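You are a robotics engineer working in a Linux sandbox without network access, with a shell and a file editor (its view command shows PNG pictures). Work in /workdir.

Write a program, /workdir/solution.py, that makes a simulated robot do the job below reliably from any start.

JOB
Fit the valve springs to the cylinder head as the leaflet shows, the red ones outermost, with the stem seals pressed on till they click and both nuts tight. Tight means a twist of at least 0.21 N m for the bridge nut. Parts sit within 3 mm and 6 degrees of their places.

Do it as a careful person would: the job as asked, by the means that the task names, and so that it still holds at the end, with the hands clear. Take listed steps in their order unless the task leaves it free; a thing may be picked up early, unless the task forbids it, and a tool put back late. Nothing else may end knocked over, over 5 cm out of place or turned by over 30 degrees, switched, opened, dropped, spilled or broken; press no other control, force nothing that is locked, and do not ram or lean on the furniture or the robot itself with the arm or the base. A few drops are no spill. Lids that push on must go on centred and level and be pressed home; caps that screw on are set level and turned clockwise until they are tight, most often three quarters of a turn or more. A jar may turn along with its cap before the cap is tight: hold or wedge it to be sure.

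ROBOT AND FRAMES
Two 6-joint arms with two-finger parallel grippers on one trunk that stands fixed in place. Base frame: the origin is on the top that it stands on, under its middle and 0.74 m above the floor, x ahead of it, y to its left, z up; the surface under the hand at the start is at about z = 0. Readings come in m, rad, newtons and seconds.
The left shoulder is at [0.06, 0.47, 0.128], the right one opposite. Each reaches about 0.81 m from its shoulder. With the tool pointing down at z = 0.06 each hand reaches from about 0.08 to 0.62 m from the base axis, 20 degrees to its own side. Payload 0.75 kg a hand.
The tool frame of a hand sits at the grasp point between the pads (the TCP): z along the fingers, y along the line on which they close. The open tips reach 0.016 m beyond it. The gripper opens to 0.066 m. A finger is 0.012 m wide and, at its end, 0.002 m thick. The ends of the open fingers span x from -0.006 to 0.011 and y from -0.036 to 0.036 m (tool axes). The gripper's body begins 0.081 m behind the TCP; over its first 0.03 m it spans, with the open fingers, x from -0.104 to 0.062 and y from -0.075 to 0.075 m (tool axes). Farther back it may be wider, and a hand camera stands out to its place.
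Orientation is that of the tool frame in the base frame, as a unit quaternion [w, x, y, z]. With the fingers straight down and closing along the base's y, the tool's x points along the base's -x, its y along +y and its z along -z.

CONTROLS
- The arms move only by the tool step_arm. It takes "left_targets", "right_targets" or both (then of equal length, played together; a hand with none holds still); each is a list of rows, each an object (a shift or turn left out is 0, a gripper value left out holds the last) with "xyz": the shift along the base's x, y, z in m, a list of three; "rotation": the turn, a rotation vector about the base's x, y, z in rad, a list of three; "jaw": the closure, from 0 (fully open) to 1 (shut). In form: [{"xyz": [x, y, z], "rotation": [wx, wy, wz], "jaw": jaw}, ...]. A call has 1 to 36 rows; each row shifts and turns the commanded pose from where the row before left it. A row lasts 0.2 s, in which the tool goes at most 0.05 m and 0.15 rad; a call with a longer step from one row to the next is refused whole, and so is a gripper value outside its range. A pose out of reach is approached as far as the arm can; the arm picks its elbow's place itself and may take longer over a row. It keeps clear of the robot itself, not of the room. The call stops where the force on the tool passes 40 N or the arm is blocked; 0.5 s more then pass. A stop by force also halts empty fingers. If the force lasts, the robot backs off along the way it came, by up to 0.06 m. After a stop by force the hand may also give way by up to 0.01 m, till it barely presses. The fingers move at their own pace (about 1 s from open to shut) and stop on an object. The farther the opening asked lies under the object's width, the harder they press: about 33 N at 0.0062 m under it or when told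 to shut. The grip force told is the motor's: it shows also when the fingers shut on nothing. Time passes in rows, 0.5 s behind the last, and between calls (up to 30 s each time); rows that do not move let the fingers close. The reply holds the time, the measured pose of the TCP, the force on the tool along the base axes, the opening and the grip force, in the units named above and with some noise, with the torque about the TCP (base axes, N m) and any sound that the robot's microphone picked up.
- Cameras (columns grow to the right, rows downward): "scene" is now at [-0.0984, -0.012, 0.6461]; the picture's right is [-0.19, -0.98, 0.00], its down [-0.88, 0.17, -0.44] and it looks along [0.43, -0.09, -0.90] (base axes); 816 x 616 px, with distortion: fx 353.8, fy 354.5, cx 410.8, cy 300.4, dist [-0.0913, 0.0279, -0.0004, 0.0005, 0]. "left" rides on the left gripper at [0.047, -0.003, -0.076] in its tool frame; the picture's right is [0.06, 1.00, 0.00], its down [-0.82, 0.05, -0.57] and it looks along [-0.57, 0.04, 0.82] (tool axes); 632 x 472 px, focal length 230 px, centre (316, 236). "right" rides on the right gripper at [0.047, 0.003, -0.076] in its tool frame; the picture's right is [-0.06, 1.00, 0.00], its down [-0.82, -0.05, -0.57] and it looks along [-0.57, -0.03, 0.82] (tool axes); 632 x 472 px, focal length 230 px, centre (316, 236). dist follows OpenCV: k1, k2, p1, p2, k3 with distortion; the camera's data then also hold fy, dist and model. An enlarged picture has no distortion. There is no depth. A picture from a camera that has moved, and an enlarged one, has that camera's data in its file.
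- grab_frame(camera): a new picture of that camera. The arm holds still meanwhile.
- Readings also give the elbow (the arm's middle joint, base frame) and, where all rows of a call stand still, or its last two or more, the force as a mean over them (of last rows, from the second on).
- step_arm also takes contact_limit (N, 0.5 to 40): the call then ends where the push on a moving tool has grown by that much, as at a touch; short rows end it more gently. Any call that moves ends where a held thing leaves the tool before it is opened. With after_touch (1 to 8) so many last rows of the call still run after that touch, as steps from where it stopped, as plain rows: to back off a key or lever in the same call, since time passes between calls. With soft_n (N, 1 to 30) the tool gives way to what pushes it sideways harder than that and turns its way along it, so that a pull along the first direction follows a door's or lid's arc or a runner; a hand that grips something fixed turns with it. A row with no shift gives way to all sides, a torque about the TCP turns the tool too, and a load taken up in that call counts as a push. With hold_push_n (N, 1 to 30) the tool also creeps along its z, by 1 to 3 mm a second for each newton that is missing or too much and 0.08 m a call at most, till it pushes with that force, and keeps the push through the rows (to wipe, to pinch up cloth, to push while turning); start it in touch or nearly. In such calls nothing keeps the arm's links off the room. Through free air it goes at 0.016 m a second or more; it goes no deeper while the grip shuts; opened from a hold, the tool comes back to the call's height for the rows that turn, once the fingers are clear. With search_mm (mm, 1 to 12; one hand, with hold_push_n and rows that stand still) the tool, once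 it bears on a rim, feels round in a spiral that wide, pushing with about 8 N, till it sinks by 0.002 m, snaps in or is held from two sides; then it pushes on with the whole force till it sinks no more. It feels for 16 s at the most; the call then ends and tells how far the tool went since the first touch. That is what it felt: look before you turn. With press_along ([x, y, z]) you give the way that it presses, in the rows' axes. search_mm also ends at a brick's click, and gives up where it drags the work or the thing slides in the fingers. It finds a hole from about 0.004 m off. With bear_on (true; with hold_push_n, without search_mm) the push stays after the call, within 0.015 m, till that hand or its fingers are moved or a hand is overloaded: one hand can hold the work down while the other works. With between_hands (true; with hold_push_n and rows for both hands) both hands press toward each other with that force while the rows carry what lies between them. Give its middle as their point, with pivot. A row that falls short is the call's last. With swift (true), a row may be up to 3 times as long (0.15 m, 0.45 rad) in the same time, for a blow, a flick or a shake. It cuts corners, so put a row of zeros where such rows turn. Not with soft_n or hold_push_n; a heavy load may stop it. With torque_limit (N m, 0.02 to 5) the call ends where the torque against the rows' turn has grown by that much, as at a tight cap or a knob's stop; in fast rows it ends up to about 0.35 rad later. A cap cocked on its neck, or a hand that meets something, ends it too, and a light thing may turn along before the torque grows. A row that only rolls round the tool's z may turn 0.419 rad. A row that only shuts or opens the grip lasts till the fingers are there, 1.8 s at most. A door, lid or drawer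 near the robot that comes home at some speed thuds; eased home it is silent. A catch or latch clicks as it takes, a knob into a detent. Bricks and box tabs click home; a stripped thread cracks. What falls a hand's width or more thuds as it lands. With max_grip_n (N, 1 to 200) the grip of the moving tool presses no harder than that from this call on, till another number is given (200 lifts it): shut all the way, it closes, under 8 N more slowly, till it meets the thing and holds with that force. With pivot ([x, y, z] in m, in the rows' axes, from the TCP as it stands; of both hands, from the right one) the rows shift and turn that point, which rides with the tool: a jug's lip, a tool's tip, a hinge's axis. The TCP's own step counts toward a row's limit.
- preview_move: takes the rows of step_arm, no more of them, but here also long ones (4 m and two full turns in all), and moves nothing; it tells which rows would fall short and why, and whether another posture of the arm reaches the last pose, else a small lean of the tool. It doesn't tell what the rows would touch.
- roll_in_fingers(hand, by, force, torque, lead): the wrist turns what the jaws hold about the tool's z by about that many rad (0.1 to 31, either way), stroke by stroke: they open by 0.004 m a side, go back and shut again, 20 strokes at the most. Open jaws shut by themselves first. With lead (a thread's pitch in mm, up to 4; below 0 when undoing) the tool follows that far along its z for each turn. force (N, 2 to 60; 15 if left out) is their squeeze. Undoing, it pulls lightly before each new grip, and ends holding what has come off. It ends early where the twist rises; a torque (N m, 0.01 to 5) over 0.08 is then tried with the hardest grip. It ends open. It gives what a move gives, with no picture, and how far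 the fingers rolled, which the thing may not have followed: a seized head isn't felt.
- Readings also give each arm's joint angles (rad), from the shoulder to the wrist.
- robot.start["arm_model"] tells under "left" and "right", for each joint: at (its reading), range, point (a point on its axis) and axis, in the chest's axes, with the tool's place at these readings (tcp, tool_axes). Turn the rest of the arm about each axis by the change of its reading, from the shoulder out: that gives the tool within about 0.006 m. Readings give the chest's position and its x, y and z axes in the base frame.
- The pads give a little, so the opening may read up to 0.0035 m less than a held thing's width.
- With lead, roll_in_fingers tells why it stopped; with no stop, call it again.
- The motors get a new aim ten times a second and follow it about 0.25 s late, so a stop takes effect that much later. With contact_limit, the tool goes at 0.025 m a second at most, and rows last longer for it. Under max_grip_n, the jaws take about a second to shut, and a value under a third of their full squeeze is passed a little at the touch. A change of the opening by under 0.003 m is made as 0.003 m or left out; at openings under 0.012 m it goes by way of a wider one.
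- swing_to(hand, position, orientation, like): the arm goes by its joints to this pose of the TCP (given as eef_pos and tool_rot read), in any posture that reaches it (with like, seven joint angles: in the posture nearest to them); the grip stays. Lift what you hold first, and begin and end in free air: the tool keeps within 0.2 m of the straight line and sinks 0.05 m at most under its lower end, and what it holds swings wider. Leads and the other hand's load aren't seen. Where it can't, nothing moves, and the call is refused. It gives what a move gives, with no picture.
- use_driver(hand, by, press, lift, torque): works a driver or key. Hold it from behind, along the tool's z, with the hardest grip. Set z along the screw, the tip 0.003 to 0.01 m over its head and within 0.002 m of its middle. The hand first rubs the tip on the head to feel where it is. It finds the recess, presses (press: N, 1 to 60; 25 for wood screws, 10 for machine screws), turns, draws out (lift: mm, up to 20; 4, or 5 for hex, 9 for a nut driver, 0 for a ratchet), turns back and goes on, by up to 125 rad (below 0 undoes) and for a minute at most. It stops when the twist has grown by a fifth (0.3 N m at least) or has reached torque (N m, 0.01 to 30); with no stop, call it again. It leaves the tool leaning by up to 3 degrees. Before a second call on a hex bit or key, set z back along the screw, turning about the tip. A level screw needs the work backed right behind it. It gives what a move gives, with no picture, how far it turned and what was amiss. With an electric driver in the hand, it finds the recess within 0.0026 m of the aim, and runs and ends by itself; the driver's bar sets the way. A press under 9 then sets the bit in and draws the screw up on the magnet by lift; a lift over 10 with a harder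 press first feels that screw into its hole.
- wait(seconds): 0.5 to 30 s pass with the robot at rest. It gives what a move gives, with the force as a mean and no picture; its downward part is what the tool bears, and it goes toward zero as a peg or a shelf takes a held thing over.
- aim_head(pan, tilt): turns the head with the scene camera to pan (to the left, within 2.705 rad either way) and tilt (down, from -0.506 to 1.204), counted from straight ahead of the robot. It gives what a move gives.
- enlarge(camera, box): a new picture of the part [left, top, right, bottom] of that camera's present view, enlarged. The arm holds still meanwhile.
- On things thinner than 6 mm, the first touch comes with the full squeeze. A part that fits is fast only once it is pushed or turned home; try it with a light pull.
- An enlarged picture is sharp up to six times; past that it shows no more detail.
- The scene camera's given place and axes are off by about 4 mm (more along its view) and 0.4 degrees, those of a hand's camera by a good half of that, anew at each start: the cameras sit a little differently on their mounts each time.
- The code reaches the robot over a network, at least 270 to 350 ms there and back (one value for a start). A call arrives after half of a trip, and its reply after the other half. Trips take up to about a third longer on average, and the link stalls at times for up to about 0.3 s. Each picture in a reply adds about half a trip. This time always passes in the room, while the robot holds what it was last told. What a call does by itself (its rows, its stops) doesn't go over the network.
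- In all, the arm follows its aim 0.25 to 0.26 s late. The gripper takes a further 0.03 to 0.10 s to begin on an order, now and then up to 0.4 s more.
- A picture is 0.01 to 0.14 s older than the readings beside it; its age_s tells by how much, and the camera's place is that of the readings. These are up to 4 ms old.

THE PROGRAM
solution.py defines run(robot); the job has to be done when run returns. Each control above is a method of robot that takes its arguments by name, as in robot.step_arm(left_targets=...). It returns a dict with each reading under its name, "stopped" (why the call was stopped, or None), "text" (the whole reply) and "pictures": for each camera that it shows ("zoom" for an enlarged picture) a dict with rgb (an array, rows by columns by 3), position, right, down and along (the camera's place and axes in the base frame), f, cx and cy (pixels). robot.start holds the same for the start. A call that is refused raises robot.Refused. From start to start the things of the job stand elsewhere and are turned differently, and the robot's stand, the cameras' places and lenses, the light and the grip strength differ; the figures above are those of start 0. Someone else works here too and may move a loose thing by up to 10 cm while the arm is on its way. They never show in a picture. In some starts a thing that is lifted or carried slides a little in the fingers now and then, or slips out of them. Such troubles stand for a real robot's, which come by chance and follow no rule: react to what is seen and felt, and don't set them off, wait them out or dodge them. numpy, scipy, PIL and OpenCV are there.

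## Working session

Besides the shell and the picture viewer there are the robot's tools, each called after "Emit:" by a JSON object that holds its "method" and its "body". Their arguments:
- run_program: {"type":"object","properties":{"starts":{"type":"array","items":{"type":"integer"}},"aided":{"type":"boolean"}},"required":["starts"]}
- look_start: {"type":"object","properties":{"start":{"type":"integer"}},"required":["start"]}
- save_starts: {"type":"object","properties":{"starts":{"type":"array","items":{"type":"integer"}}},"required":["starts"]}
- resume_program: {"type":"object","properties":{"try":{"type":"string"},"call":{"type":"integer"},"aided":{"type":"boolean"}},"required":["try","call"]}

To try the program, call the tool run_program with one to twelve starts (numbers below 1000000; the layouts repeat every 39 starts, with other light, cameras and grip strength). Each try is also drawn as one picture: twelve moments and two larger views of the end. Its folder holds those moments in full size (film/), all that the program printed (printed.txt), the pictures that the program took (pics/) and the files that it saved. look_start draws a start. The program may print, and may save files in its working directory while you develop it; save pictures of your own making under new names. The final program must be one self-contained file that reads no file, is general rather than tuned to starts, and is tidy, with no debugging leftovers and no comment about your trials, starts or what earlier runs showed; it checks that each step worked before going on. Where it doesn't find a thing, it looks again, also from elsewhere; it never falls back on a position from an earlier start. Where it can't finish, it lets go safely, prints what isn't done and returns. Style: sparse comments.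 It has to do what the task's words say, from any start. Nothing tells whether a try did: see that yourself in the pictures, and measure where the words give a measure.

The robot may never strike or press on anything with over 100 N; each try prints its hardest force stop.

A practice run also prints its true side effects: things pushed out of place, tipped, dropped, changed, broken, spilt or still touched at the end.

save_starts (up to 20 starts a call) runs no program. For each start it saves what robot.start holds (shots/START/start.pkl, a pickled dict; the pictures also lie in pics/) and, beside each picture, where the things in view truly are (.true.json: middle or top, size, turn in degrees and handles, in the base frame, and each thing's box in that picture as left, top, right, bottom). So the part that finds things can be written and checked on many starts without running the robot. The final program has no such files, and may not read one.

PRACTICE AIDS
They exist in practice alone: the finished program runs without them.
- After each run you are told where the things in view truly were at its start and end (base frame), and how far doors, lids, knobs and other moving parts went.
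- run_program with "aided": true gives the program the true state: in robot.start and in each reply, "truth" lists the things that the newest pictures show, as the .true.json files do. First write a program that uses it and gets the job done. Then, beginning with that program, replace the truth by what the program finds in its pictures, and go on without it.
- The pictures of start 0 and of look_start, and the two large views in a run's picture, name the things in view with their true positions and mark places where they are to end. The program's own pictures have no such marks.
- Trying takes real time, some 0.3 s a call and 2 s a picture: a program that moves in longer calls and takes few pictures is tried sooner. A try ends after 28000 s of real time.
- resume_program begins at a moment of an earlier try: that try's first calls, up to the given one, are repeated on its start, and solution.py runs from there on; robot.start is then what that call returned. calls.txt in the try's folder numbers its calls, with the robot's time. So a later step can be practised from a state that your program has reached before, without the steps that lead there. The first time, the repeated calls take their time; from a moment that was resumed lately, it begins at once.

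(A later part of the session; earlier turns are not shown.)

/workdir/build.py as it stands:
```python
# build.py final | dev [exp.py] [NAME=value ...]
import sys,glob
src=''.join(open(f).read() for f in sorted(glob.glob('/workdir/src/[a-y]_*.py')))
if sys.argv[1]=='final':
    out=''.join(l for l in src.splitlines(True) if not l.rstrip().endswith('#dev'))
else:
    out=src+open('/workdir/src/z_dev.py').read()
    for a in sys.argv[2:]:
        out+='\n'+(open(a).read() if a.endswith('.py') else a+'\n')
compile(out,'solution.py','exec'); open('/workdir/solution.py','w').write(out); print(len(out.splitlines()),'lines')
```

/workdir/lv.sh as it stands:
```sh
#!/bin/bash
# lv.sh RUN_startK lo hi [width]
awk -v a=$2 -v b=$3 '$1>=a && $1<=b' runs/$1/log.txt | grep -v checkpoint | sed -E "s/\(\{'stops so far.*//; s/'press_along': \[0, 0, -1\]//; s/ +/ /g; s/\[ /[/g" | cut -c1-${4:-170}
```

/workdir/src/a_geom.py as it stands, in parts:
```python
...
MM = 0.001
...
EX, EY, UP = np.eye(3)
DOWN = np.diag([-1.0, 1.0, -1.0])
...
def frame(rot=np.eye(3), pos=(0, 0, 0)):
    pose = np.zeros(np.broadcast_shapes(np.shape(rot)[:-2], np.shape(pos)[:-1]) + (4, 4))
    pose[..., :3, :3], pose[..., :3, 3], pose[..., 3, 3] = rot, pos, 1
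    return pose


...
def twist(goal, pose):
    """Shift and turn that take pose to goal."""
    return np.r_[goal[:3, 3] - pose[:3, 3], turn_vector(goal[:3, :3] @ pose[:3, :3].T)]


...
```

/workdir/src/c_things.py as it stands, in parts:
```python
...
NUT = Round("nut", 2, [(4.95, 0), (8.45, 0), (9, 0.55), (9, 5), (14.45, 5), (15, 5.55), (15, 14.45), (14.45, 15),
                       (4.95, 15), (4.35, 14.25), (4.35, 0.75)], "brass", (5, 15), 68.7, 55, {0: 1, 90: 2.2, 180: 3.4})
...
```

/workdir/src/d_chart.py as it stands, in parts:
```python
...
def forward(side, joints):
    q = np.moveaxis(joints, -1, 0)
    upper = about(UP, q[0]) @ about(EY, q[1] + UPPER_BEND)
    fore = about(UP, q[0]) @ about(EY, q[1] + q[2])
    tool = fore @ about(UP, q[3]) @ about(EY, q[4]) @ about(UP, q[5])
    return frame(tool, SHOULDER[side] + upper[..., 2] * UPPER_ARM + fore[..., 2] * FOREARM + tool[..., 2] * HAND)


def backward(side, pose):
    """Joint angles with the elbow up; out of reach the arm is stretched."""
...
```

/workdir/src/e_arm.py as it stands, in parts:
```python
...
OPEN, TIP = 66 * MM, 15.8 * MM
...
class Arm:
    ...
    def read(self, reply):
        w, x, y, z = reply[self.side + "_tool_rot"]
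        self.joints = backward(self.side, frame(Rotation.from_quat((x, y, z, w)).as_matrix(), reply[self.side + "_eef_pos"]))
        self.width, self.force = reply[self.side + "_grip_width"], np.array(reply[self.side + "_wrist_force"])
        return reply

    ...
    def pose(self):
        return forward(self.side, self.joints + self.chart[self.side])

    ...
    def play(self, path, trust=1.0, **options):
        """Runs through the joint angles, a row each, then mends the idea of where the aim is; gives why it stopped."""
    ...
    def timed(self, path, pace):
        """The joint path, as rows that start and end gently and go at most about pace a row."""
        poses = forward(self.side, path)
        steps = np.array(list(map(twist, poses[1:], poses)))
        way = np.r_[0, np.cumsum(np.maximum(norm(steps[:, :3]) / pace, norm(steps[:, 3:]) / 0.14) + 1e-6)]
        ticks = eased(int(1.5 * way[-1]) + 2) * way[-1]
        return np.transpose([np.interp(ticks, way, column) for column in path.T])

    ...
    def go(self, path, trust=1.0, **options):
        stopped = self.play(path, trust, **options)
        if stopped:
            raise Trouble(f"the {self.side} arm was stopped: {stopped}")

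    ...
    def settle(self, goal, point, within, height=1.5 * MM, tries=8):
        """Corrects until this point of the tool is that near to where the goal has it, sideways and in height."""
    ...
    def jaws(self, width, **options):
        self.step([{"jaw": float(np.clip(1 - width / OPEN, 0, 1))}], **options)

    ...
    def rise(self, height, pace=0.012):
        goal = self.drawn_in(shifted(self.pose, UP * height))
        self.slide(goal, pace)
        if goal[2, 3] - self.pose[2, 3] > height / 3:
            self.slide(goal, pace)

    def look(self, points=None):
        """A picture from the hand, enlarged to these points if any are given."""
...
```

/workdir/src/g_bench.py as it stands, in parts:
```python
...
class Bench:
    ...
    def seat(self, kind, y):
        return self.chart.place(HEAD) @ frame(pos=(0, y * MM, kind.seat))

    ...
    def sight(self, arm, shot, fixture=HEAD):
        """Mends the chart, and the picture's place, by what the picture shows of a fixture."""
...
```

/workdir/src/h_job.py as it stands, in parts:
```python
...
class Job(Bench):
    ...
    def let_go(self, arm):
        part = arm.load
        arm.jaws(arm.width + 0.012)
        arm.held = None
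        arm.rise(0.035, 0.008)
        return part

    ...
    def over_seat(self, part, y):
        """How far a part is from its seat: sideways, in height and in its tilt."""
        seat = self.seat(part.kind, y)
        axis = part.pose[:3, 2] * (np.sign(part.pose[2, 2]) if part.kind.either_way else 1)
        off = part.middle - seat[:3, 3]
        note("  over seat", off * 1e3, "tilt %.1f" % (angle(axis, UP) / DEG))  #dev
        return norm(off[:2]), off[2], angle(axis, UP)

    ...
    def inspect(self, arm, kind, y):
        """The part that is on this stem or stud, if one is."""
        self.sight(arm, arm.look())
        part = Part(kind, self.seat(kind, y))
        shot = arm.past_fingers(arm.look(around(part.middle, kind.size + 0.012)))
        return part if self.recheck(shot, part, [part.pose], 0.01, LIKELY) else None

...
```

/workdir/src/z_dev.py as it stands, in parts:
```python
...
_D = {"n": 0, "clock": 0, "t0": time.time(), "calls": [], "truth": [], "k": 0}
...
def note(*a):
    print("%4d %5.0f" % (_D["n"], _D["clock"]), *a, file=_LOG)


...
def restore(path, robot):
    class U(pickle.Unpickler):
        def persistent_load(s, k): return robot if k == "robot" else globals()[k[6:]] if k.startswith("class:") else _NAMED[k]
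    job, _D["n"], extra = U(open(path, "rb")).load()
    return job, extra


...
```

```bash
cd /workdir && ./lv.sh 016_start5 872 896; echo; ./lv.sh 016_start5 985 1005; ./lv.sh 016_start5 1028 1048;  ./lv.sh 016_start5 1105 1120
```

```text
 872 1702 recheck retainer 0.48 [212.2 -346.2 7.2] t1 moved [-2.87 0.47 2.25]
 872 1702 grip retainer tilt 1 lean 0 [3.5 0. 14.3] cost 0.2 [0. 3. 4.3 inf inf inf]
 873 1705 > step r 1 [0. 0. 0.] 0.4121212121212121 pos [192.6 -355.5 67.2] F [2.1 2. 0.2] w 38.9 
 874 1708 > step r 11 [25.8 17.9 -32.7] pos [219.7 -337.1 37.6] F [-0.3 0.5 1.5] w 38.9 
 875 1708 recheck retainer 0.44 [212.1 -344.7 6.3] t1 moved [-0.09 1.5 -0.84]
 876 1710 > step r 2 [0.2 5. -0.7] pos [218.5 -334.8 34.5] F [-1.1 -1.1 1. ] w 38.9 
 877 1712 > step r 3 [-0.7 -3.6 -14.2] pos [218.4 -335.5 22.2] F [-0.2 1.9 1.3] w 38.9 
 877 1712 miss [0.54 0.22 -0.03 0.93 1.39 -6.82]
 878 1713 > step r 1 [0. 0. 0.] 1.0 pos [218.1 -335.6 21.3] F [0.1 -0.3 4.4] w 25.5 
 878 1713 closed 25.5 force [0.1 -0.3 4.4]
 879 1715 > step r 7 [2.8 4.4 34.7] pos [217.3 -335.3 49.2] F [-0.5 0.4 -2.4] w 25.5 
 880 1715 recheck retainer 0.35 [212.0 -345.2 34.5] t1 moved [0.15 0.19 0.14]
 880 1715 held [2.59 -0.01 13.49] [-0.01 0.01 -1. ] width 25.5
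 880 1715 fitting cost 0.0 lean 0
 881 1720 > step r 17 [47.1 366.3 108.9] pos [271.3 31.7 154. ] F [-3.9 -9. -3.3] w 25.5 
 882 1720 sight head 0.73 0.03 [-0.4 -0.11 0. -0.22 0.11 0.11]
 883 1720 recheck retainer 0.42 [273.9 18.7 135.9] t1 moved [-0.09 0.02 0.06]
 883 1720 held [2.73 0.03 13.44] [-0.01 -0. -1. ] width 25.5
 884 1723 > step r 3 [-2.7 -1.6 -4.6] pos [268.6 32.3 140. ] F [5. 9.6 2. ] w 25.5 
 885 1723 sight head 0.69 0.03 [-0.27 0.03 -0.04 -0.14 0.1 0.02]
 886 1723 recheck retainer 0.39 [271.8 19.0 122.0] t0 moved [-0.08 -0. -0.01]
 886 1723 held [2.73 0.01 13.45] [-0.01 0. -1. ] width 25.5
 887 1726 > step r 2 [3.6 -1.3 -2.2] pos [267.6 31.6 139.4] F [0.3 1. -1.6] w 25.5 
 888 1727 > step r 2 [1.6 0.2 -1.3] pos [269.2 32.6 139.5] F [0.6 3.1 -0.2] w 25.5 
 889 1729 > step r 6 [-1.4 0.7 -9.3] pos [269.3 33.5 131.1] F [3. 7.7 3.8] w 25.5 
 889 1729 over seat [-0.12 1.42 1.42] tilt 0.3
 890 1729 sight head 0.69 0.03 [-0.12 0.1 0.08 -0.16 0.13 0.02]
 891 1729 recheck retainer 0.39 [272.5 20.2 113.3] t0 moved [-0.01 -0.11 0.06]
 891 1729 held [2.75 0.01 13.39] [-0.01 -0. -1. ] width 25.5
 891 1729 over seat [0.51 0.52 1.31] tilt 0.2
 892 1732 > step r 5 [0. 0. 0.] {'hold_push_n': 2.0, } pos [269.2 33.5 131.1] F [1.7 4.4 2.1] w 25.5 
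 893 1733 > step r 1 [0. 0. 0.] 0.4318181818181819 pos [269.8 32.8 130.4] F [3. 5.4 0.8] w 37.5 
 894 1736 > step r 8 [1.1 0.5 32.3] pos [269.9 31.5 167.4] F [-3.9 -8.6 -2.4] w 37.5 
 895 1736 sight head 0.64 0.03 [-0.18 0.04 -0.04 -0.08 0.13 0.08]
 896 1736 recheck retainer 0.48 [271.8 19.8 112.6] t1 moved [-0.15 0.18 0.57]
 896 1736 TRUTH spring retainer [0.275, 0.025, 0.112] tilt 0
 896 1736 over seat [-0.15 0.18 0.57] tilt 0.5
 896 1736 ##### retainer 25 attempt 0

 985 1857 recheck retainer 0.51 [270.9 -130.0 112.4] t0 moved [0.71 0.38 0.45]
 985 1857 TRUTH spring retainer [0.276, -0.124, 0.112] tilt 0
 985 1857 over seat [0.71 0.38 0.45] tilt 0.3
 985 1857 ##### bridge 0 attempt 0
 986 1860 > step r 1 [0. 0. 0.] 0.24242424242424243 pos [268.2 -114.7 162.4] F [-0.1 0.5 -2.2] w 49.8 
 987 1864 > step r 15 [125.6 -339.2 -90.6] pos [394.7 -452.5 80.1] F [3.4 0.5 0.1] w 49.8 
 988 1864 sight retainer board 0.52 0.03 [-0.01 1.1 0.04 0.24 0.07 0.09]
 989 1864 recheck bridge 0.27 [417.2 -459.1 15.8] t6 moved [-0.27 -0.25 0.13]
 989 1864 grip bridge tilt 6 lean 6 [3.5 0. 12.8] cost 0.0 [0. 3.]
 990 1868 > step r 1 [0. 0. 0.] 0.3030303030303031 pos [394.9 -452.7 80. ] F [5.1 -0.2 -0.4] w 45.9 
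 991 1870 > step r 5 [40.9 1.8 -37.5] pos [434. -450.7 45.6] F [-1.8 1.1 0.8] w 45.9 
 992 1870 recheck bridge 0.35 [417.4 -459.1 14.9] t5 moved [0.18 -0.06 -0.91]
 993 1872 > step r 2 [-7. -0.9 -7. ] pos [431. -452.5 40.7] F [0.4 0.8 1.6] w 45.9 
 994 1873 > step r 3 [-0.8 3.3 -11.8] pos [431.5 -451.1 29.3] F [0.9 -0.1 1.2] w 45.9 
 995 1874 > step r 2 [1.1 -2.6 7.5] pos [430. -449.9 29.3] F [5.1 -0.3 -0.7] w 45.9 
 996 1876 > step r 2 [0.4 -1.8 0. ] pos [429.5 -451.7 29.3] F [4.6 -0.1 -1.4] w 45.9 
 996 1876 miss [0.92 0.1 0.06 5.52 0.96 -3.24]
 997 1877 > step r 1 [0. 0. 0.] 1.0 pos [429.2 -451.8 29.3] F [5.2 0.7 0.7] w 33.6 
 997 1877 closed 33.6 force [5.2 0.7 0.7]
 998 1880 > step r 7 [2.6 2.3 33.3] pos [426.5 -451.9 55.9] F [-0.5 -0.2 -4.2] w 33.6 
 999 1880 recheck bridge 0.32 [414.4 -459.9 42.3] t6 moved [-0.37 -0.12 0.61]
 999 1880 held [2.66 -0.02 12.13] [0. -0.01 -1. ] width 33.6
 999 1880 fitting cost 0.0 lean 0
1000 1884 > step r 26 [-166.3 409.2 113.6] pos [442.5 -359.9 98.8] F [-1.3 -0.6 -1.9] w 0.0 stopped in row 7 (right hand): the held thing left the tool; the commanded pos
1000 1884 TROUBLE the right arm was stopped: stopped in row 7 (right hand): the held thing left the tool; the commanded pose is now the measured one
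1001 1886 > step r 5 [0.7 0.4 35.8] pos [441.2 -360. 126.3] F [0.4 -0.3 -2.6] w 0.0 
1001 1886 ##### bridge 0 attempt 1
1001 1886 fitting cost 0.0 lean 0
1002 1892 > step r 22 [-177.2 319.5 46.4] pos [269.7 -41.3 182.1] F [-1.3 -2.8 0.1] w 0.0 
1003 1892 sight head 0.69 0.03 [0.9 -0.4 -0. 0.14 -0.4 0.08]
1004 1892 recheck bridge 0.00 [269.9 -41.9 169.2] t80 moved [-4.52 12.99 3.3 ]
1004 1892 TROUBLE the bridge is not in the hand
1005 1896 > step r 5 [3.4 -1. 33. ] pos [270.1 -40.5 212.5] F [-3.6 -5.5 -2.2] w 0.0 
1005 1896 ##### bridge 0 attempt 2
1028 1930 recheck bridge 0.31 [422.9 -417.0 40.0] t6 moved [0.44 -0.04 -0.2 ]
1028 1930 held [2.51 -0.01 13.8 ] [0.01 -0.02 -1. ] width 33.6
1028 1930 fitting cost 0.0 lean 1
1029 1938 > step r 25 [-173.4 364.5 114.6] pos [270.8 -44.5 178.7] F [0.6 1.9 -0.6] w 33.6 
1030 1938 sight head 0.70 0.03 [0.88 -0.1 0.21 0.04 -0.41 0.05]
1031 1938 recheck bridge 0.26 [275.3 -57.9 159.8] t0 moved [0.05 0.32 -0.73]
1031 1938 held [2.33 -0.03 14.36] [0.01 -0. -1. ] width 33.6
1032 1942 > step r 3 [-3.3 2.2 -11.3] pos [267.4 -41.6 168.8] F [-0.1 0.1 -0.3] w 33.6 
1033 1942 sight head 0.70 0.03 [0.32 -0.21 0.18 0.07 -0.21 0.03]
1034 1942 recheck bridge 0.27 [271.7 -55.3 150.6] t1 moved [-0.17 -0.02 -0.03]
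1034 1942 held [2.33 0.01 14.28] [0.01 -0.02 -1. ] width 33.6
1035 1947 > step r 2 [0.4 -1.9 8.2] pos [268.5 -42.9 164.5] F [3.7 7.2 -1. ] w 33.6 
1036 1948 > step r 2 [0.4 0.4 1.9] pos [267.9 -43.6 164.3] F [2.6 4. -2.4] w 33.6 
1037 1949 > step r 2 [1.2 2.4 4.5] pos [267.3 -42.3 166.8] F [0.5 2.5 -3.2] w 33.6 
1038 1950 > step r 2 [0.5 -1.9 -11.6] pos [267.8 -44.2 167. ] F [0.3 -0.6 -1.4] w 33.6 
1039 1952 > step r 2 [-0.5 2. -1. ] pos [267.4 -42.8 166.8] F [-1.5 -2.5 -1.9] w 33.6 
1040 1954 > step r 8 [0.2 -2.2 -15.1] pos [266.8 -42.4 155.1] F [-0.5 -1.2 -0.6] w 33.6 
1040 1954 over seat [-1.06 0.25 15.53] tilt 0.1
1041 1957 > step r 9 [1.6 -0.3 -14.5] pos [267.1 -42.2 142.8] F [0.3 1. -0.3] w 33.6 
1041 1957 over seat [-0.83 0.47 3.17] tilt 0.3
1042 1957 sight head 0.73 0.03 [0.19 -0.11 -0.07 -0.07 0.07 -0.01]
1043 1957 recheck bridge 0.29 [271.8 -55.6 124.6] t1 moved [0.04 -0.01 -0.11]
1043 1957 held [2.33 -0.04 14.29] [-0. -0. -1.] width 33.6
1043 1957 over seat [0.56 -0.32 2.61] tilt 1.3
1044 1962 > step r 5 [0. 0. 0.] {'hold_push_n': 2.0, } pos [267. -42.1 139.6] F [-0.4 2. 7.4] w 33.6 
1045 1963 > step r 1 [0. 0. 0.] 0.3090909090909091 pos [267.7 -42.7 138.9] F [-1.1 -0.5 2.4] w 45.4 
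1046 1965 > step r 8 [0.9 0.2 49.1] pos [268.8 -43.2 171.9] F [0.7 -0.4 -3.1] w 45.4 
1047 1965 sight head 0.59 0.03 [-0.04 -0.17 0.14 -0.06 0.12 -0.04]
1048 1965 recheck bridge 0.28 [271.4 -55.8 121.5] t0 moved [0.12 -0.5 -0.47]
1048 1965 TRUTH spring bridge [0.275, -0.051, 0.122] tilt 0
1048 1965 over seat [0.12 -0.5 -0.47] tilt 0.4
1048 1965 ##### nut 113 attempt 0
1105 2091 recheck nut 0.35 [112.4 -58.0 35.9] t1 moved [0.73 -0.47 0.01]
1105 2091 held [3.15 -0.05 14.65] [-0.01 0.01 -1. ] width 28.8
1105 2091 fitting cost 0.0 lean 1
1106 2097 > step l 36 [121.4 82.2 101.5] pos [110.2 40.2 341.7] F [0.8 -8.6 3.8] w 28.8 
1107 2099 > step l 7 [38.9 44.5 19. ] pos [139.3 77. 365.7] F [0.8 -7.7 5.2] w 28.8 
1108 2099 sight head 0.57 0.03 [0.32 -2.56 1.17 -0.36 -0.87 -0.39]
1109 2099 recheck nut 0.41 [132.7 74.2 351.7] t1 moved [-0.08 0.04 0.03]
1109 2099 held [3.07 -0.13 14.71] [-0. 0.02 -1. ] width 28.8
1110 2107 > step l 32 [142.4 -17.8 -206.7] pos [280.5 66.5 165.9] F [-0.5 -0.7 0.3] w 28.8 
1111 2108 > step l 2 [-1.9 -5.3 5.2] pos [281.1 66.3 165.2] F [-2.1 4.2 -1.7] w 28.8 
1112 2110 > step l 2 [-0.5 -1.7 6.7] pos [281.6 64.1 166.8] F [-0.8 2.8 -2.7] w 28.8 
1113 2110 sight head 0.75 0.03 [-0.18 -0.25 0.89 -0.3 -0.26 -0.17]
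1114 2110 recheck nut 0.31 [273.5 57.4 152.7] t1 moved [0.02 -0.3 0.75]
1114 2110 held [3.25 0.02 14.41] [-0.01 0. -1. ] width 28.8
1115 2112 > step l 2 [1. 4.8 -1.4] pos [280.1 62.7 165.9] F [1.4 -6.3 1.4] w 28.8 
1116 2114 > step l 2 [1.1 1.1 0. ] pos [281.4 64.1 165.2] F [2. -5.2 -0.9] w 28.8 
1117 2115 > step l 3 [-2.2 -1.2 -3.3] pos [281.1 64.9 162.2] F [3.7 -6.1 0.5] w 28.8 
1117 2115 over seat [-0.03 0.77 12.96] tilt 0.1
1118 2115 sight head 0.76 0.03 [0.09 0.11 0.11 -0.18 -0.17 -0.09]
1119 2115 recheck nut 0.31 [273.1 58.4 147.6] t0 moved [0.01 0.02 -0.13]
1119 2115 held [3.18 -0. 14.55] [-0.01 0.01 -1. ] width 28.8
1119 2115 over seat [0.57 0.67 13.13] tilt 0.1
1120 2119 > step l 5 [0. 0. 0.] {'hold_push_n': 2.0, } pos [281.2 64.4 157.9] F [2.6 -5. 1.1] w 28.8 
1120 2119 Traceback (most recent call last):
1120 2119 end real 2226 cpu 278
```

```bash
cd /workdir && cat > exp/e4.py <<'EOF'
def experiment(robot):
    job, x = restore("/workdir/runs/016_start5/cp_nut113.pkl", robot); arm = job.arms[0]; y = x["y"]
    def state():
        job.sight(arm, arm.look())
        part = job.inspect(arm, NUT, y)
        if part: job.over_seat(part, y)
        note([t for t in _D["truth"] if "nut" in t["name"]], arm.pose[:3, 3] * 1e3)
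    state()
    for by, lead in ((6.28, 1.25), (6.28, 1.25), (12.56, 1.25), (31, 1.25)):
        r = arm.read(robot.roll_in_fingers(hand="left", by=by, force=15, torque=0.3, lead=lead))
        note("\n".join(l for l in r["text"].split("\n") if not l.startswith(("right", "chest", "head"))))
        state()
EOF
./py build.py dev exp/e4.py
```

```text
1793 lines
```

Emit:
{"method": "resume_program", "body": {"try": "016_start5", "call": 1120, "aided": true}}

```text
start 5: the program ran to its end; ended at 2253 s after 19 calls; force stops 2, the hardest at 43 N; side effects: none; picture: runs/017_start5/film.png
truly, at the start (base frame, m): red valve spring middle [0.342, 0.273, 0.034], turned 158.0 degrees; spring retainer middle [0.431, -0.261, 0.005], turned 152.0 degrees; blue valve spring middle [0.3, 0.34, 0.034], turned -73.0 degrees; spring retainer middle [0.38, -0.263, 0.019], turned -51.0 degrees; blue valve spring middle [0.191, 0.253, 0.013], turned -83.0 degrees; spring retainer middle [0.22, -0.341, 0.005], turned -10.0 degrees; red valve spring middle [0.332, 0.137, 0.034], turned -47.0 degrees; spring retainer middle [0.428, -0.334, 0.005], turned -154.0 degrees; spring bridge middle [0.425, -0.453, 0.016], turned -172.0 degrees; stem seal middle [0.264, 0.238, 0.021], turned 178.0 degrees; stem seal middle [0.36, 0.189, 0.007], turned -158.0 degrees; stem seal middle [0.354, 0.359, 0.007], turned -156.0 degrees; stem seal middle [0.209, 0.334, 0.007], turned 165.0 degrees; bridge nut middle [0.331, -0.295, 0.022], turned -85.0 degrees; bridge nut middle [0.223, -0.402, 0.01], turned -108.0 degrees; twin head middle [0.275, -0.05, 0.071], turned -90.0 degrees
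truly, at the end (base frame, m): red valve spring middle [0.275, -0.125, 0.092], turned 95.0 degrees; blue valve spring middle [0.275, -0.025, 0.092], turned -48.0 degrees; blue valve spring middle [0.275, -0.075, 0.092], turned 90.0 degrees; spring retainer middle [0.275, 0.025, 0.112], turned 49.0 degrees; red valve spring middle [0.275, 0.025, 0.092], turned -76.0 degrees; spring retainer middle [0.276, -0.025, 0.112], turned -109.0 degrees; spring bridge middle [0.275, -0.051, 0.122], turned -90.0 degrees; stem seal middle [0.275, -0.075, 0.085], turned 153.0 degrees; stem seal middle [0.275, -0.025, 0.085], turned 166.0 degrees; stem seal middle [0.275, 0.025, 0.085], turned 2.0 degrees; bridge nut middle [0.331, -0.295, 0.022], turned -85.0 degrees; bridge nut middle [0.275, 0.063, 0.141], turned 126.0 degrees; twin head middle [0.275, -0.05, 0.071], turned -90.0 degrees; spring board middle [0.293, 0.24, 0.01], turned -91.0 degrees; valve spring leaflet middle [0.559, -0.005, 0.133], turned -93.0 degrees; retainer board middle [0.315, -0.365, 0.011], turned -90.0 degrees
```

```bash
cd /workdir; grep -v -E "elbow|tool_rot|sight" runs/017_start5/log.txt | cut -c1-330
```

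```text
1123     0   recheck nut 0.30 [273.0 58.1 143.0] t1 moved [0.55 0.41 8.49]
1123     0   over seat [0.55 0.41 8.49] tilt 0.8
1123     0 [{'name': 'bridge nut', 'centre': [0.331, -0.295, 0.022], 'size': [0.03, 0.03, 0.015], 'yaw': -85.0, 'tilt': 0, 'foot_top_z': [0.014, 0.029]}, {'name': 'bridge nut', 'centre': [0.275, 0.063, 0.143], 'size': [0.03, 0.03, 0.015], 'yaw': 145.0, 'tilt': 1, 'foot_top_z': [0.136, 0.151]}] [274.51  55.73 157.86]
1124  2169       > roll l 0 0.0 {'hand': 'left', 'by': 6.28, 'force': 15, 'torque': 0.3, 'lead': 1.25} pos [279.1  66.4 146.6] F [-0.3  0.4 -0.8] w 66.1   {'fingers rolled': 6.283, 'strokes': 5}
1124  2169 clock: 2168.8
left_eef_pos: [0.2791, 0.0664, 0.1466]
left_wrist_force: [-0.3, 0.4, -0.8]
left_mean force: [-0.29, 0.6, -0.22]
left_torque: [-0.02, -0.06, 0.11]
left_grip_width: 0.0661
left_grip_force: 0.2
left_joint angles: [1.094, 0.361, 0.0, 1.349, -0.049, 1.431, -1.054]
stops so far: 2, the hardest at 43 N
fingers rolled: 6.283
strokes: 5
1127  2169   recheck nut 0.28 [273.3 57.9 140.7] t1 moved [0.74 0.16 6.19]
1127  2169   over seat [0.74 0.16 6.19] tilt 0.7
1127  2169 [{'name': 'bridge nut', 'centre': [0.331, -0.295, 0.022], 'size': [0.03, 0.03, 0.015], 'yaw': -85.0, 'tilt': 0, 'foot_top_z': [0.014, 0.029]}, {'name': 'bridge nut', 'centre': [0.275, 0.063, 0.141], 'size': [0.03, 0.03, 0.015], 'yaw': 152.0, 'tilt': 0, 'foot_top_z': [0.133, 0.148]}] [272.48  57.09 146.41]
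1128  2227       > roll l 0 0.0 {'hand': 'left', 'by': 6.28, 'force': 15, 'torque': 0.3, 'lead': 1.25} pos [295.1  71.9 136.2] F [ 0.8  0.8 -0.7] w 66.1 the twist at the wrist rose to the torque asked for  {'fingers rolled': 1.99, 'strokes': 4}
1128  2227 clock: 2227.3
left_eef_pos: [0.2951, 0.0719, 0.1362]
left_wrist_force: [0.8, 0.8, -0.7]
left_mean force: [-0.56, 0.76, -0.7]
left_torque: [0.06, -0.02, 0.05]
left_grip_width: 0.0661
left_grip_force: 0.0
left_joint angles: [1.072, 0.377, 0.0, 1.361, -0.082, 1.401, -1.77]
stops so far: 2, the hardest at 43 N
fingers rolled: 1.99
strokes: 4
stopped: the twist at the wrist rose to the torque asked for
1131  2227   recheck nut 0.32 [273.3 57.8 141.2] t0 moved [0.69 0.06 6.69]
1131  2227   over seat [0.69 0.06 6.69] tilt 0.4
1131  2227 [{'name': 'bridge nut', 'centre': [0.331, -0.295, 0.022], 'size': [0.03, 0.03, 0.015], 'yaw': -85.0, 'tilt': 0, 'foot_top_z': [0.014, 0.029]}, {'name': 'bridge nut', 'centre': [0.275, 0.063, 0.14], 'size': [0.03, 0.03, 0.015], 'yaw': 22.0, 'tilt': 0, 'foot_top_z': [0.133, 0.148]}] [288.59  63.17 136.66]
1132  2247       > roll l 0 0.0 {'hand': 'left', 'by': 12.56, 'force': 15, 'torque': 0.3, 'lead': 1.25} pos [309.9  75.2 138.5] F [0.2 1.5 1.1] w 0.0 the grip shut on nothing  {'fingers rolled': 0.122, 'strokes': 1}
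1132  2247 clock: 2246.8
left_eef_pos: [0.3099, 0.0752, 0.1385]
left_wrist_force: [0.2, 1.5, 1.1]
left_mean force: [-0.58, 0.94, 0.49]
left_torque: [0.07, -0.04, 0.05]
left_grip_width: 0.0
left_grip_force: 22.0
left_joint angles: [1.044, 0.38, 0.0, 1.347, -0.089, 1.396, -2.403]
stops so far: 2, the hardest at 43 N
fingers rolled: 0.122
strokes: 1
stopped: the grip shut on nothing
1135  2247   recheck nut 0.08 [262.9 60.4 132.0] t5 moved [-9.66  2.66 -2.49]
1135  2247   over seat [-9.66  2.66 -2.49] tilt 4.6
1135  2247 [{'name': 'bridge nut', 'centre': [0.331, -0.295, 0.022], 'size': [0.03, 0.03, 0.015], 'yaw': -85.0, 'tilt': 0, 'foot_top_z': [0.014, 0.029]}, {'name': 'bridge nut', 'centre': [0.275, 0.063, 0.141], 'size': [0.03, 0.03, 0.015], 'yaw': 126.0, 'tilt': 0, 'foot_top_z': [0.133, 0.148]}] [303.52  66.4  139.89]
1136  2251       > roll l 0 0.0 {'hand': 'left', 'by': 31, 'force': 15, 'torque': 0.3, 'lead': 1.25} pos [309.7  75.1 138.2] F [-0.4  1.3 -0.1] w 0.0 the jaws are shut, and hold nothing  {'fingers rolled': 0.0, 'strokes': 0}
1136  2251 clock: 2250.8
left_eef_pos: [0.3097, 0.0751, 0.1382]
left_wrist_force: [-0.4, 1.3, -0.1]
left_mean force: [-0.54, 0.7, 0.65]
left_torque: [0.02, -0.01, 0.04]
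left_grip_width: 0.0
left_grip_force: 21.6
left_joint angles: [1.044, 0.38, 0.0, 1.347, -0.087, 1.395, -2.403]
stops so far: 2, the hardest at 43 N
fingers rolled: 0.0
strokes: 0
stopped: the jaws are shut, and hold nothing
1139  2251   recheck nut 0.01 [270.0 62.5 125.0] t10 moved [-2.57  4.76 -9.54]
1139  2251 [{'name': 'bridge nut', 'centre': [0.331, -0.295, 0.022], 'size': [0.03, 0.03, 0.015], 'yaw': -85.0, 'tilt': 0, 'foot_top_z': [0.014, 0.029]}, {'name': 'bridge nut', 'centre': [0.275, 0.063, 0.141], 'size': [0.03, 0.03, 0.015], 'yaw': 126.0, 'tilt': 0, 'foot_top_z': [0.133, 0.148]}] [303.49  66.35 140.52]
1139  2251 end real 1695 cpu 3
```

```bash
cd /workdir && cat > exp/e4.py <<'EOF'
def experiment(robot):
    job, x = restore("/workdir/runs/016_start5/cp_nut113.pkl", robot); arm = job.arms[0]; y = x["y"]
    job.let_go(arm)
    def state():
        part = job.inspect(arm, NUT, y)
        note([(t["centre"], t["yaw"]) for t in _D["truth"] if "nut" in t["name"] and t["centre"][2] > 0.1], arm.pose[:3, 3] * 1e3)
        return job.over_seat(part, y)[1]
    height = state()
    def joints(height, roll):
        q = backward(arm.side, frame(DOWN, job.seat(NUT, y)[:3, 3] + UP * (height + TIP - 2.5 * MM)))
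        return np.r_[q[:5], roll]
    for stroke in range(8):
        arm.jaws(0.044)
        arm.go(arm.timed(np.linspace(arm.joints + job.chart[arm.side], joints(height + 0.002, -2.5), 9), 0.01))
        height = state()
        goal = forward(arm.side, joints(height, -2.5))
        arm.settle(goal, UP * TIP, 0.8 * MM, 2 * MM, 4)
        arm.jaws(0)
        note("closed", arm.width, twist(goal, arm.pose) * 1e3)
        stopped = arm.play(arm.timed(np.linspace(joints(height, -2.5), joints(height - 0.0018, 2.5), 9), 0.01), torque_limit=0.26)
        r = _D["last"]
        note("stopped", stopped, "q6", arm.joints[5], "torque", r["left_torque"], "grip", r["left_grip_force"], twist(goal, arm.pose)[:3] * 1e3, r.get("heard"))
        if stopped:
            r = robot.wait(seconds=0.5); note(r["left_torque"])
            if stroke and "again" in locals(): break
            again = 1
    arm.jaws(0.044); arm.rise(0.03); state()
EOF
./py build.py dev exp/e4.py
```

```text
1808 lines
```

Emit:
{"method": "resume_program", "body": {"try": "016_start5", "call": 1120, "aided": true}}

```text
start 5: the program ran to its end; ended at 2397 s after 93 calls; force stops 0; side effects: none; picture: runs/018_start5/film.png
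truly, at the start (base frame, m): red valve spring middle [0.342, 0.273, 0.034], turned 158.0 degrees; spring retainer middle [0.431, -0.261, 0.005], turned 152.0 degrees; blue valve spring middle [0.3, 0.34, 0.034], turned -73.0 degrees; spring retainer middle [0.38, -0.263, 0.019], turned -51.0 degrees; blue valve spring middle [0.191, 0.253, 0.013], turned -83.0 degrees; spring retainer middle [0.22, -0.341, 0.005], turned -10.0 degrees; red valve spring middle [0.332, 0.137, 0.034], turned -47.0 degrees; spring retainer middle [0.428, -0.334, 0.005], turned -154.0 degrees; spring bridge middle [0.425, -0.453, 0.016], turned -172.0 degrees; stem seal middle [0.264, 0.238, 0.021], turned 178.0 degrees; stem seal middle [0.36, 0.189, 0.007], turned -158.0 degrees; stem seal middle [0.354, 0.359, 0.007], turned -156.0 degrees; stem seal middle [0.209, 0.334, 0.007], turned 165.0 degrees; bridge nut middle [0.331, -0.295, 0.022], turned -85.0 degrees; bridge nut middle [0.223, -0.402, 0.01], turned -108.0 degrees; twin head middle [0.275, -0.05, 0.071], turned -90.0 degrees
truly, at the end (base frame, m): red valve spring middle [0.275, -0.125, 0.092], turned 95.0 degrees; spring retainer middle [0.276, -0.125, 0.112], turned -153.0 degrees; blue valve spring middle [0.275, -0.025, 0.092], turned -48.0 degrees; spring retainer middle [0.275, -0.075, 0.112], turned -24.0 degrees; blue valve spring middle [0.275, -0.075, 0.092], turned 90.0 degrees; spring retainer middle [0.275, 0.026, 0.112], turned 49.0 degrees; red valve spring middle [0.275, 0.026, 0.092], turned -76.0 degrees; spring retainer middle [0.276, -0.025, 0.112], turned -108.0 degrees; spring bridge middle [0.275, -0.05, 0.124], turned -90.0 degrees; bridge nut middle [0.331, -0.295, 0.022], turned -85.0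 degrees; bridge nut middle [0.275, 0.063, 0.134], turned 24.0 degrees; twin head middle [0.275, -0.05, 0.071], turned -90.0 degrees; spring board middle [0.293, 0.24, 0.01], turned -91.0 degrees; valve spring leaflet middle [0.559, -0.005, 0.133], turned -93.0 degrees; retainer board middle [0.315, -0.365, 0.011], turned -90.0 degrees
```

```bash
cd /workdir; ./lv.sh 018_start5 0 9999 330 | grep -v recheck
```

```text
1121 2120 > step l 1 [0. 0. 0.] 0.38181818181818183 pos [280.9 64.8 155.4] F [2.6 -2.9 0.1] w 40.9 
1122 2122 > step l 8 [0. -0.1 45.9] pos [280.2 66. 198.9] F [-0.8 1.2 -1.4] w 40.9 
1123 2122 sight head 0.73 0.03 [-0.54 0. 0.28 -0.33 -0.51 -0.16]
1124 2122 [([0.275, 0.063, 0.142], 145.0)] [273.66 56.99 198.86]
1124 2122 over seat [0.23 0.04 7.06] tilt 0.4
1125 2125 > step l 1 [0. 0. 0.] 0.33333333333333337 pos [280.3 65.8 201.2] F [-0.8 1.9 -2.6] w 43.7 
1126 2132 > step l 27 [-1.8 2.5 -46. ] pos [279.4 68. 165.6] F [0.7 -0.5 0.5] w 43.7 
1127 2132 sight head 0.73 0.03 [-0.84 -1.36 -0.1 -0.07 0.7 -0.06]
1128 2132 [([0.275, 0.063, 0.142], 145.0)] [272.65 58.96 164.54]
1128 2132 over seat [0.36 -0.86 7.25] tilt 0.3
1129 2134 > step l 3 [-0.6 -1. -0.4] pos [276.2 64.9 155.6] F [3.5 -6.7 0.7] w 43.7 
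1130 2136 > step l 2 [1.8 0.8 -1. ] pos [277.9 65.1 154.8] F [0.5 -3.8 -0.5] w 43.7 
1131 2137 > step l 2 [0.9 1.3 1. ] pos [279.6 66.9 155.2] F [3.3 -5.5 1.6] w 43.7 
1132 2138 > step l 1 [0. 0. 0.] 1.0 pos [279.8 67.1 155.2] F [2.9 -6.6 1.2] w 29.1 
1132 2138 closed 0.0291 [-0.74 -0.72 0.15 -0.93 -0.55 2.51]
1133 2146 > step l 36 [-1.3 -2.5 -5.1] {'torque_limit': 0.26} pos [279.4 65.6 154.6] F [0.1 -0.1 0.1] w 29.1 
1134 2151 > step l 19 [0.2 -0.3 0.4] {'torque_limit': 0.26} pos [278.9 66.6 154.6] F [0.1 -2.2 2.4] w 29.1 
1134 2151 stopped None q6 2.501561964290615 torque [0.19, 0.1, 0.11] grip 28.2 [0.23 -0.27 0.87] None
1135 2152 > step l 1 [0. 0. 0.] 0.33333333333333337 pos [279.7 66. 154.4] F [1.8 -1. 0.1] w 44.0 
1136 2160 > step l 36 [-0. -2.1 4.9] pos [277.2 63.8 161.4] F [-1.2 2.3 -0.5] w 44.0 
1137 2165 > step l 19 [-0.3 0. -1.1] pos [278. 64. 157.6] F [-0.6 1.3 -1.1] w 44.0 
1138 2165 sight head 0.70 0.03 [-0.15 -0.54 -0.31 0.05 0.63 0.03]
1139 2165 [([0.275, 0.063, 0.141], -140.0)] [271.69 55.14 157.58]
1139 2165 over seat [0.7 -0.49 6.37] tilt 0.3
1140 2167 > step l 2 [-0.6 1.3 -2.9] pos [280.5 64.1 153.2] F [2.1 -4.5 0.8] w 44.0 
1141 2168 > step l 2 [-1.2 2.1 0.5] pos [279.2 65.3 152.3] F [3.1 -5.4 0.8] w 44.0 
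1142 2170 > step l 1 [0. 0. 0.] 1.0 pos [279.5 65.7 152.3] F [3.6 -7.3 0.3] w 28.3 
1142 2170 closed 0.0283 [-0.58 0.5 1.96 -0.08 -1.6 -6.29]
1143 2178 > step l 36 [1.8 -0.7 -3.9] {'torque_limit': 0.26} pos [279.8 66.9 151.9] F [-1.2 1.3 0.2] w 28.3 
1144 2182 > step l 19 [0.2 -0.3 0.4] {'torque_limit': 0.26} pos [280.4 66.1 151.5] F [1. -3.4 2.9] w 28.3 
1144 2182 stopped None q6 2.4958698775155357 torque [0.06, 0.05, 0.12] grip 27.8 [-1.47 0.09 2.84] None
1145 2184 > step l 1 [0. 0. 0.] 0.33333333333333337 pos [280.1 65.6 151.5] F [0.3 -1.4 1.3] w 44.2 
1146 2192 > step l 36 [0.2 -0.8 5.8] pos [278.7 64.1 158. ] F [0. -0.1 -0.5] w 44.2 
1147 2196 > step l 19 [-0.1 0.1 -1.8] pos [280.4 63.7 156. ] F [2.8 -5. 1.6] w 44.2 
1148 2196 sight head 0.71 0.03 [-0.27 -0.63 -0.19 0.04 0.67 -0.01]
1149 2196 [([0.275, 0.063, 0.14], -67.0)] [274.04 55. 155.87]
1149 2196 over seat [0.6 -0.5 5.49] tilt 0.1
1150 2199 > step l 2 [-2.3 1.8 -2.3] pos [279.6 65.2 153.7] F [1.2 -2.1 0.6] w 44.2 
1151 2200 > step l 2 [-0.5 0.5 -0.3] pos [279.6 66.6 150.8] F [3. -4.6 1.4] w 44.2 
1152 2202 > step l 2 [-0.3 -1.9 3.4] pos [279.4 66.8 151. ] F [0.9 -1.7 -2.2] w 44.2 
1153 2203 > step l 2 [0.1 -1.3 2.7] pos [280.2 64.7 154.6] F [2.9 -4.4 -0.2] w 44.2 
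1154 2204 > step l 1 [0. 0. 0.] 1.0 pos [279.2 64.4 154.7] F [2.2 -5. -0.6] w 28.8 
1154 2204 closed 0.0288 [-0.45 1.56 -1.49 10.07 5.42 1.91]
1155 2216 > step l 36 [0.4 2.7 -9.2] {'torque_limit': 0.26} pos [281. 68.2 154.1] F [-0.2 0.7 1.9] w 28.6 
1156 2220 > step l 19 [0.2 -0.3 0.4] {'torque_limit': 0.26} pos [281.5 65.4 153.6] F [2.6 -5.7 2.8] w 28.6 
1156 2220 stopped None q6 2.4925496619256995 torque [-0.14, 0.15, 0.11] grip 28.2 [-2.77 0.57 -0.32] None
1157 2222 > step l 1 [0. 0. 0.] 0.33333333333333337 pos [280.2 65.7 153.5] F [1.2 -2.5 0.4] w 43.7 
1158 2230 > step l 36 [-0.3 -0.4 4.6] pos [278.9 65.1 156.9] F [0.4 -2.2 0.6] w 43.7 
1159 2234 > step l 19 [-0.3 0.1 -0.6] pos [278.3 65.5 156.8] F [-0.4 1.8 -1.1] w 43.7 
1160 2234 sight head 0.71 0.03 [0.55 -0.21 0.18 -0.04 0.69 0.07]
1161 2234 [([0.275, 0.063, 0.139], 11.0)] [272.33 56.94 156.77]
1161 2234 over seat [0.83 -0.24 4.52] tilt 0.3
1162 2237 > step l 2 [-0.2 0.3 -0.5] pos [279.5 64.6 153. ] F [2.3 -5.1 0.7] w 43.7 
1163 2238 > step l 2 [0.4 1.8 -4.4] pos [278.7 65.4 152.5] F [1.1 -2.4 -0.5] w 43.7 
1164 2239 > step l 1 [0. 0. 0.] 1.0 pos [279.7 65.6 151.8] F [1.3 -2.9 2.4] w 28.3 
1164 2239 closed 0.0283 [-0.86 0.34 0.45 3.4 -2.4 -3.42]
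1165 2248 > step l 36 [-0.4 -2. -1.2] {'torque_limit': 0.26} pos [280. 66.9 151.2] F [0. 0.8 2. ] w 28.3 
1166 2252 > step l 19 [0.2 -0.3 0.4] {'torque_limit': 0.26} pos [280.4 66.1 150.7] F [2.1 -0.5 2.8] w 28.3 
1166 2252 stopped None q6 2.496330873960723 torque [0.0, 0.08, 0.07] grip 28.0 [-1.54 -0.17 1.65] None
1167 2253 > step l 1 [0. 0. 0.] 0.33333333333333337 pos [280.5 65.1 150.8] F [0.8 -1.4 1. ] w 44.2 
1168 2262 > step l 36 [0.3 -1.1 4.9] pos [279.4 65.4 155.6] F [-1.5 4.2 -1.9] w 44.2 
1169 2266 > step l 19 [-0.2 0.2 -1.3] pos [279.6 62.5 156. ] F [-0.6 0.7 -0.1] w 44.2 
1170 2266 sight head 0.71 0.03 [0.21 -0.03 0.19 -0.01 0.65 -0.02]
1171 2266 [([0.275, 0.063, 0.138], 84.0)] [273.38 54.07 156.2 ]
1171 2266 over seat [0.67 -0.15 3.64] tilt 0.6
1172 2269 > step l 2 [-1.8 2.7 -4.3] pos [280. 65.7 149. ] F [2.5 -3.6 1.4] w 44.2 
1173 2270 > step l 2 [-0.5 0.3 1.4] pos [279. 66.2 146.6] F [3.2 -6.3 0.7] w 44.2 
1174 2271 > step l 2 [1.8 -2. 7.4] pos [278.5 66.1 148.9] F [-0.4 0.3 -1.9] w 44.2 
1175 2272 > step l 2 [-0.8 1.2 -1.7] pos [279.9 65.6 150.5] F [2.1 -2.8 -1.1] w 44.2 
1176 2274 > step l 1 [0. 0. 0.] 1.0 pos [279.5 65.6 150.5] F [2.9 -3.2 0.3] w 29.1 
1176 2274 closed 0.0291 [-0.61 0.33 0.97 -2.12 1.11 -0.68]
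1177 2288 > step l 36 [0.6 0.1 -5.3] {'torque_limit': 0.26} pos [280.3 66.9 150.2] F [0.1 -1. 2.2] w 29.1 
1178 2292 > step l 19 [0.2 -0.3 0.4] {'torque_limit': 0.26} pos [280.4 65.8 149.9] F [1. -1.2 -0.4] w 29.1 
1178 2292 stopped None q6 2.495032240156384 torque [0.08, -0.11, 0.1] grip 28.1 [-1.49 0.11 1.65] None
1179 2294 > step l 1 [0. 0. 0.] 0.33333333333333337 pos [280. 65.6 149.9] F [-0.1 0. -0.7] w 44.0 
1180 2302 > step l 36 [-0.8 -1.2 5.4] pos [277.3 64.4 157. ] F [-1.7 2.7 -1.3] w 44.0 
1181 2306 > step l 19 [-0.2 -0. -1.4] pos [279.3 62.8 154.9] F [0.1 -1.8 0.3] w 44.0 
1182 2306 sight head 0.71 0.03 [0.04 -0.11 0.01 0.07 0.51 -0. ]
1183 2306 [([0.275, 0.063, 0.137], 160.0)] [272.43 55.19 155.03]
1183 2306 over seat [0.74 -0.51 2.73] tilt 0.1
1184 2309 > step l 2 [-1.2 2.7 -2.8] pos [278.3 65.5 148.3] F [3.8 -5.7 1.1] w 44.0 
1185 2310 > step l 2 [1.5 0.9 1.3] pos [278. 67. 148.6] F [0.7 -1.9 -1.4] w 44.0 
1186 2311 > step l 2 [1.3 -3.4 4.9] pos [279.5 65.3 150. ] F [-0.5 -0.8 -2.3] w 44.0 
1187 2313 > step l 1 [0. 0. 0.] 1.0 pos [279.3 64.4 150.9] F [-0.6 -1.6 -0.6] w 28.3 
1187 2313 closed 0.0283 [-0.45 1.5 -0.41 5.02 2.32 -0.86]
1188 2324 > step l 36 [-0.7 1. -7.4] {'torque_limit': 0.26} pos [280.9 67.7 150.6] F [-2.2 3.9 0. ] w 28.3 
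1189 2329 > step l 19 [0.2 -0.3 0.4] {'torque_limit': 0.26} pos [281.5 65.6 150.1] F [1.6 -1.9 1.7] w 28.3 
1189 2329 stopped None q6 2.495563369200343 torque [-0.19, 0.17, 0.09] grip 28.2 [-2.61 0.29 0.6 ] None
1190 2330 > step l 1 [0. 0. 0.] 0.33333333333333337 pos [281.9 65.2 150.3] F [1.9 -3.2 0.8] w 44.2 
1191 2338 > step l 36 [-2. 0.1 1.7] pos [276.8 64.7 150.7] F [1.5 -1. 0.4] w 44.2 
1192 2343 > step l 19 [-0. -1.1 -1.8] pos [276.9 62.7 148.2] F [1.3 -4.6 0.8] w 44.2 
1193 2343 sight head 0.71 0.03 [0.2 -0.16 -0.02 0.05 0.35 0.07]
1194 2343 [([0.275, 0.063, 0.136], -126.0)] [271.12 54.33 148.53]
1194 2343 over seat [0.58 -0.31 1.63] tilt 0.5
1195 2345 > step l 2 [2.6 3.3 0.3] pos [279.3 64.7 147.3] F [3.5 -5.3 1.1] w 44.2 
1196 2346 > step l 2 [-1.5 1. 1.1] pos [278.1 65.9 147.9] F [2.8 -5.7 0.1] w 44.2 
1197 2348 > step l 1 [0. 0. 0.] 1.0 pos [279.8 66.3 148.8] F [3.5 -7.1 0.9] w 28.8 
1197 2348 closed 0.0288 [-0.96 -0.41 0.56 3.24 -1.31 -0.88]
1198 2356 > step l 36 [0.1 -2.5 -4.2] {'torque_limit': 0.26} pos [280. 66.4 148.4] F [-0.2 -1.1 -0.1] w 28.8 
1199 2360 > step l 19 [0.2 -0.3 0.4] {'torque_limit': 0.26} pos [279.8 66.2 148.1] F [0.9 -1.1 0.3] w 28.8 
1199 2360 stopped None q6 2.5031193817155244 torque [0.0, 0.02, 0.06] grip 28.0 [-0.91 -0.35 1.38] None
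1200 2362 > step l 1 [0. 0. 0.] 0.33333333333333337 pos [280.1 66.4 148.1] F [1.5 0.1 -0.8] w 44.0 
1201 2370 > step l 36 [-0.3 -1.2 5.1] pos [278. 64.2 155.1] F [0. -2.3 0.4] w 44.0 
1202 2374 > step l 19 [-0.4 0.3 -1. ] pos [278.5 65.3 152.9] F [-0.5 1.3 -1.4] w 44.0 
1203 2374 sight head 0.70 0.03 [0.1 0.02 0.17 0.02 0.43 0.04]
1204 2374 [([0.275, 0.063, 0.135], -49.0)] [272.26 56.6 153.11]
1204 2374 over seat [0.57 -0.21 0.62] tilt 0.5
1205 2377 > step l 2 [-0.5 0.3 -1.4] pos [280.9 64.9 150.2] F [2.8 -3.7 0.9] w 44.0 
1206 2378 > step l 2 [-2.2 0.5 -3.6] pos [279.3 66.1 147.5] F [1.6 -3.1 0.7] w 44.0 
1207 2380 > step l 1 [0. 0. 0.] 1.0 pos [279.4 65.9 146.9] F [3.2 -5.5 -0.1] w 28.3 
1207 2380 closed 0.0283 [-0.57 0.01 1.49 1.6 -2.33 -3.7 ]
1208 2388 > step l 36 [2.7 -0.6 -2.3] {'torque_limit': 0.26} pos [279.8 66.8 146.6] F [-1. 1.2 1.8] w 28.3 
1209 2392 > step l 19 [0.2 -0.3 0.4] {'torque_limit': 0.26} pos [280.2 66.1 146.3] F [-0.4 -2.3 4.7] w 28.3 
1209 2392 stopped None q6 2.5020930237118266 torque [0.11, 0.15, 0.13] grip 27.8 [-1.33 -0.22 2.23] None
1210 2394 > step l 1 [0. 0. 0.] 0.33333333333333337 pos [280.7 64.7 145.5] F [2. -4.3 1.5] w 44.2 
1211 2396 > step l 5 [1.4 -2.5 35.5] pos [281.6 63.4 171.9] F [0.2 0.4 -2.7] w 44.2 
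1212 2396 sight head 0.60 0.03 [1.4 0.02 -1.88 -0.02 3.53 0. ]
1213 2396 [([0.275, 0.063, 0.134], 24.0)] [275.42 54.64 171.98]
1213 2396 over seat [1.12 -0.42 -0.64] tilt 0.3
1213 2396 end real 635 cpu 4
```

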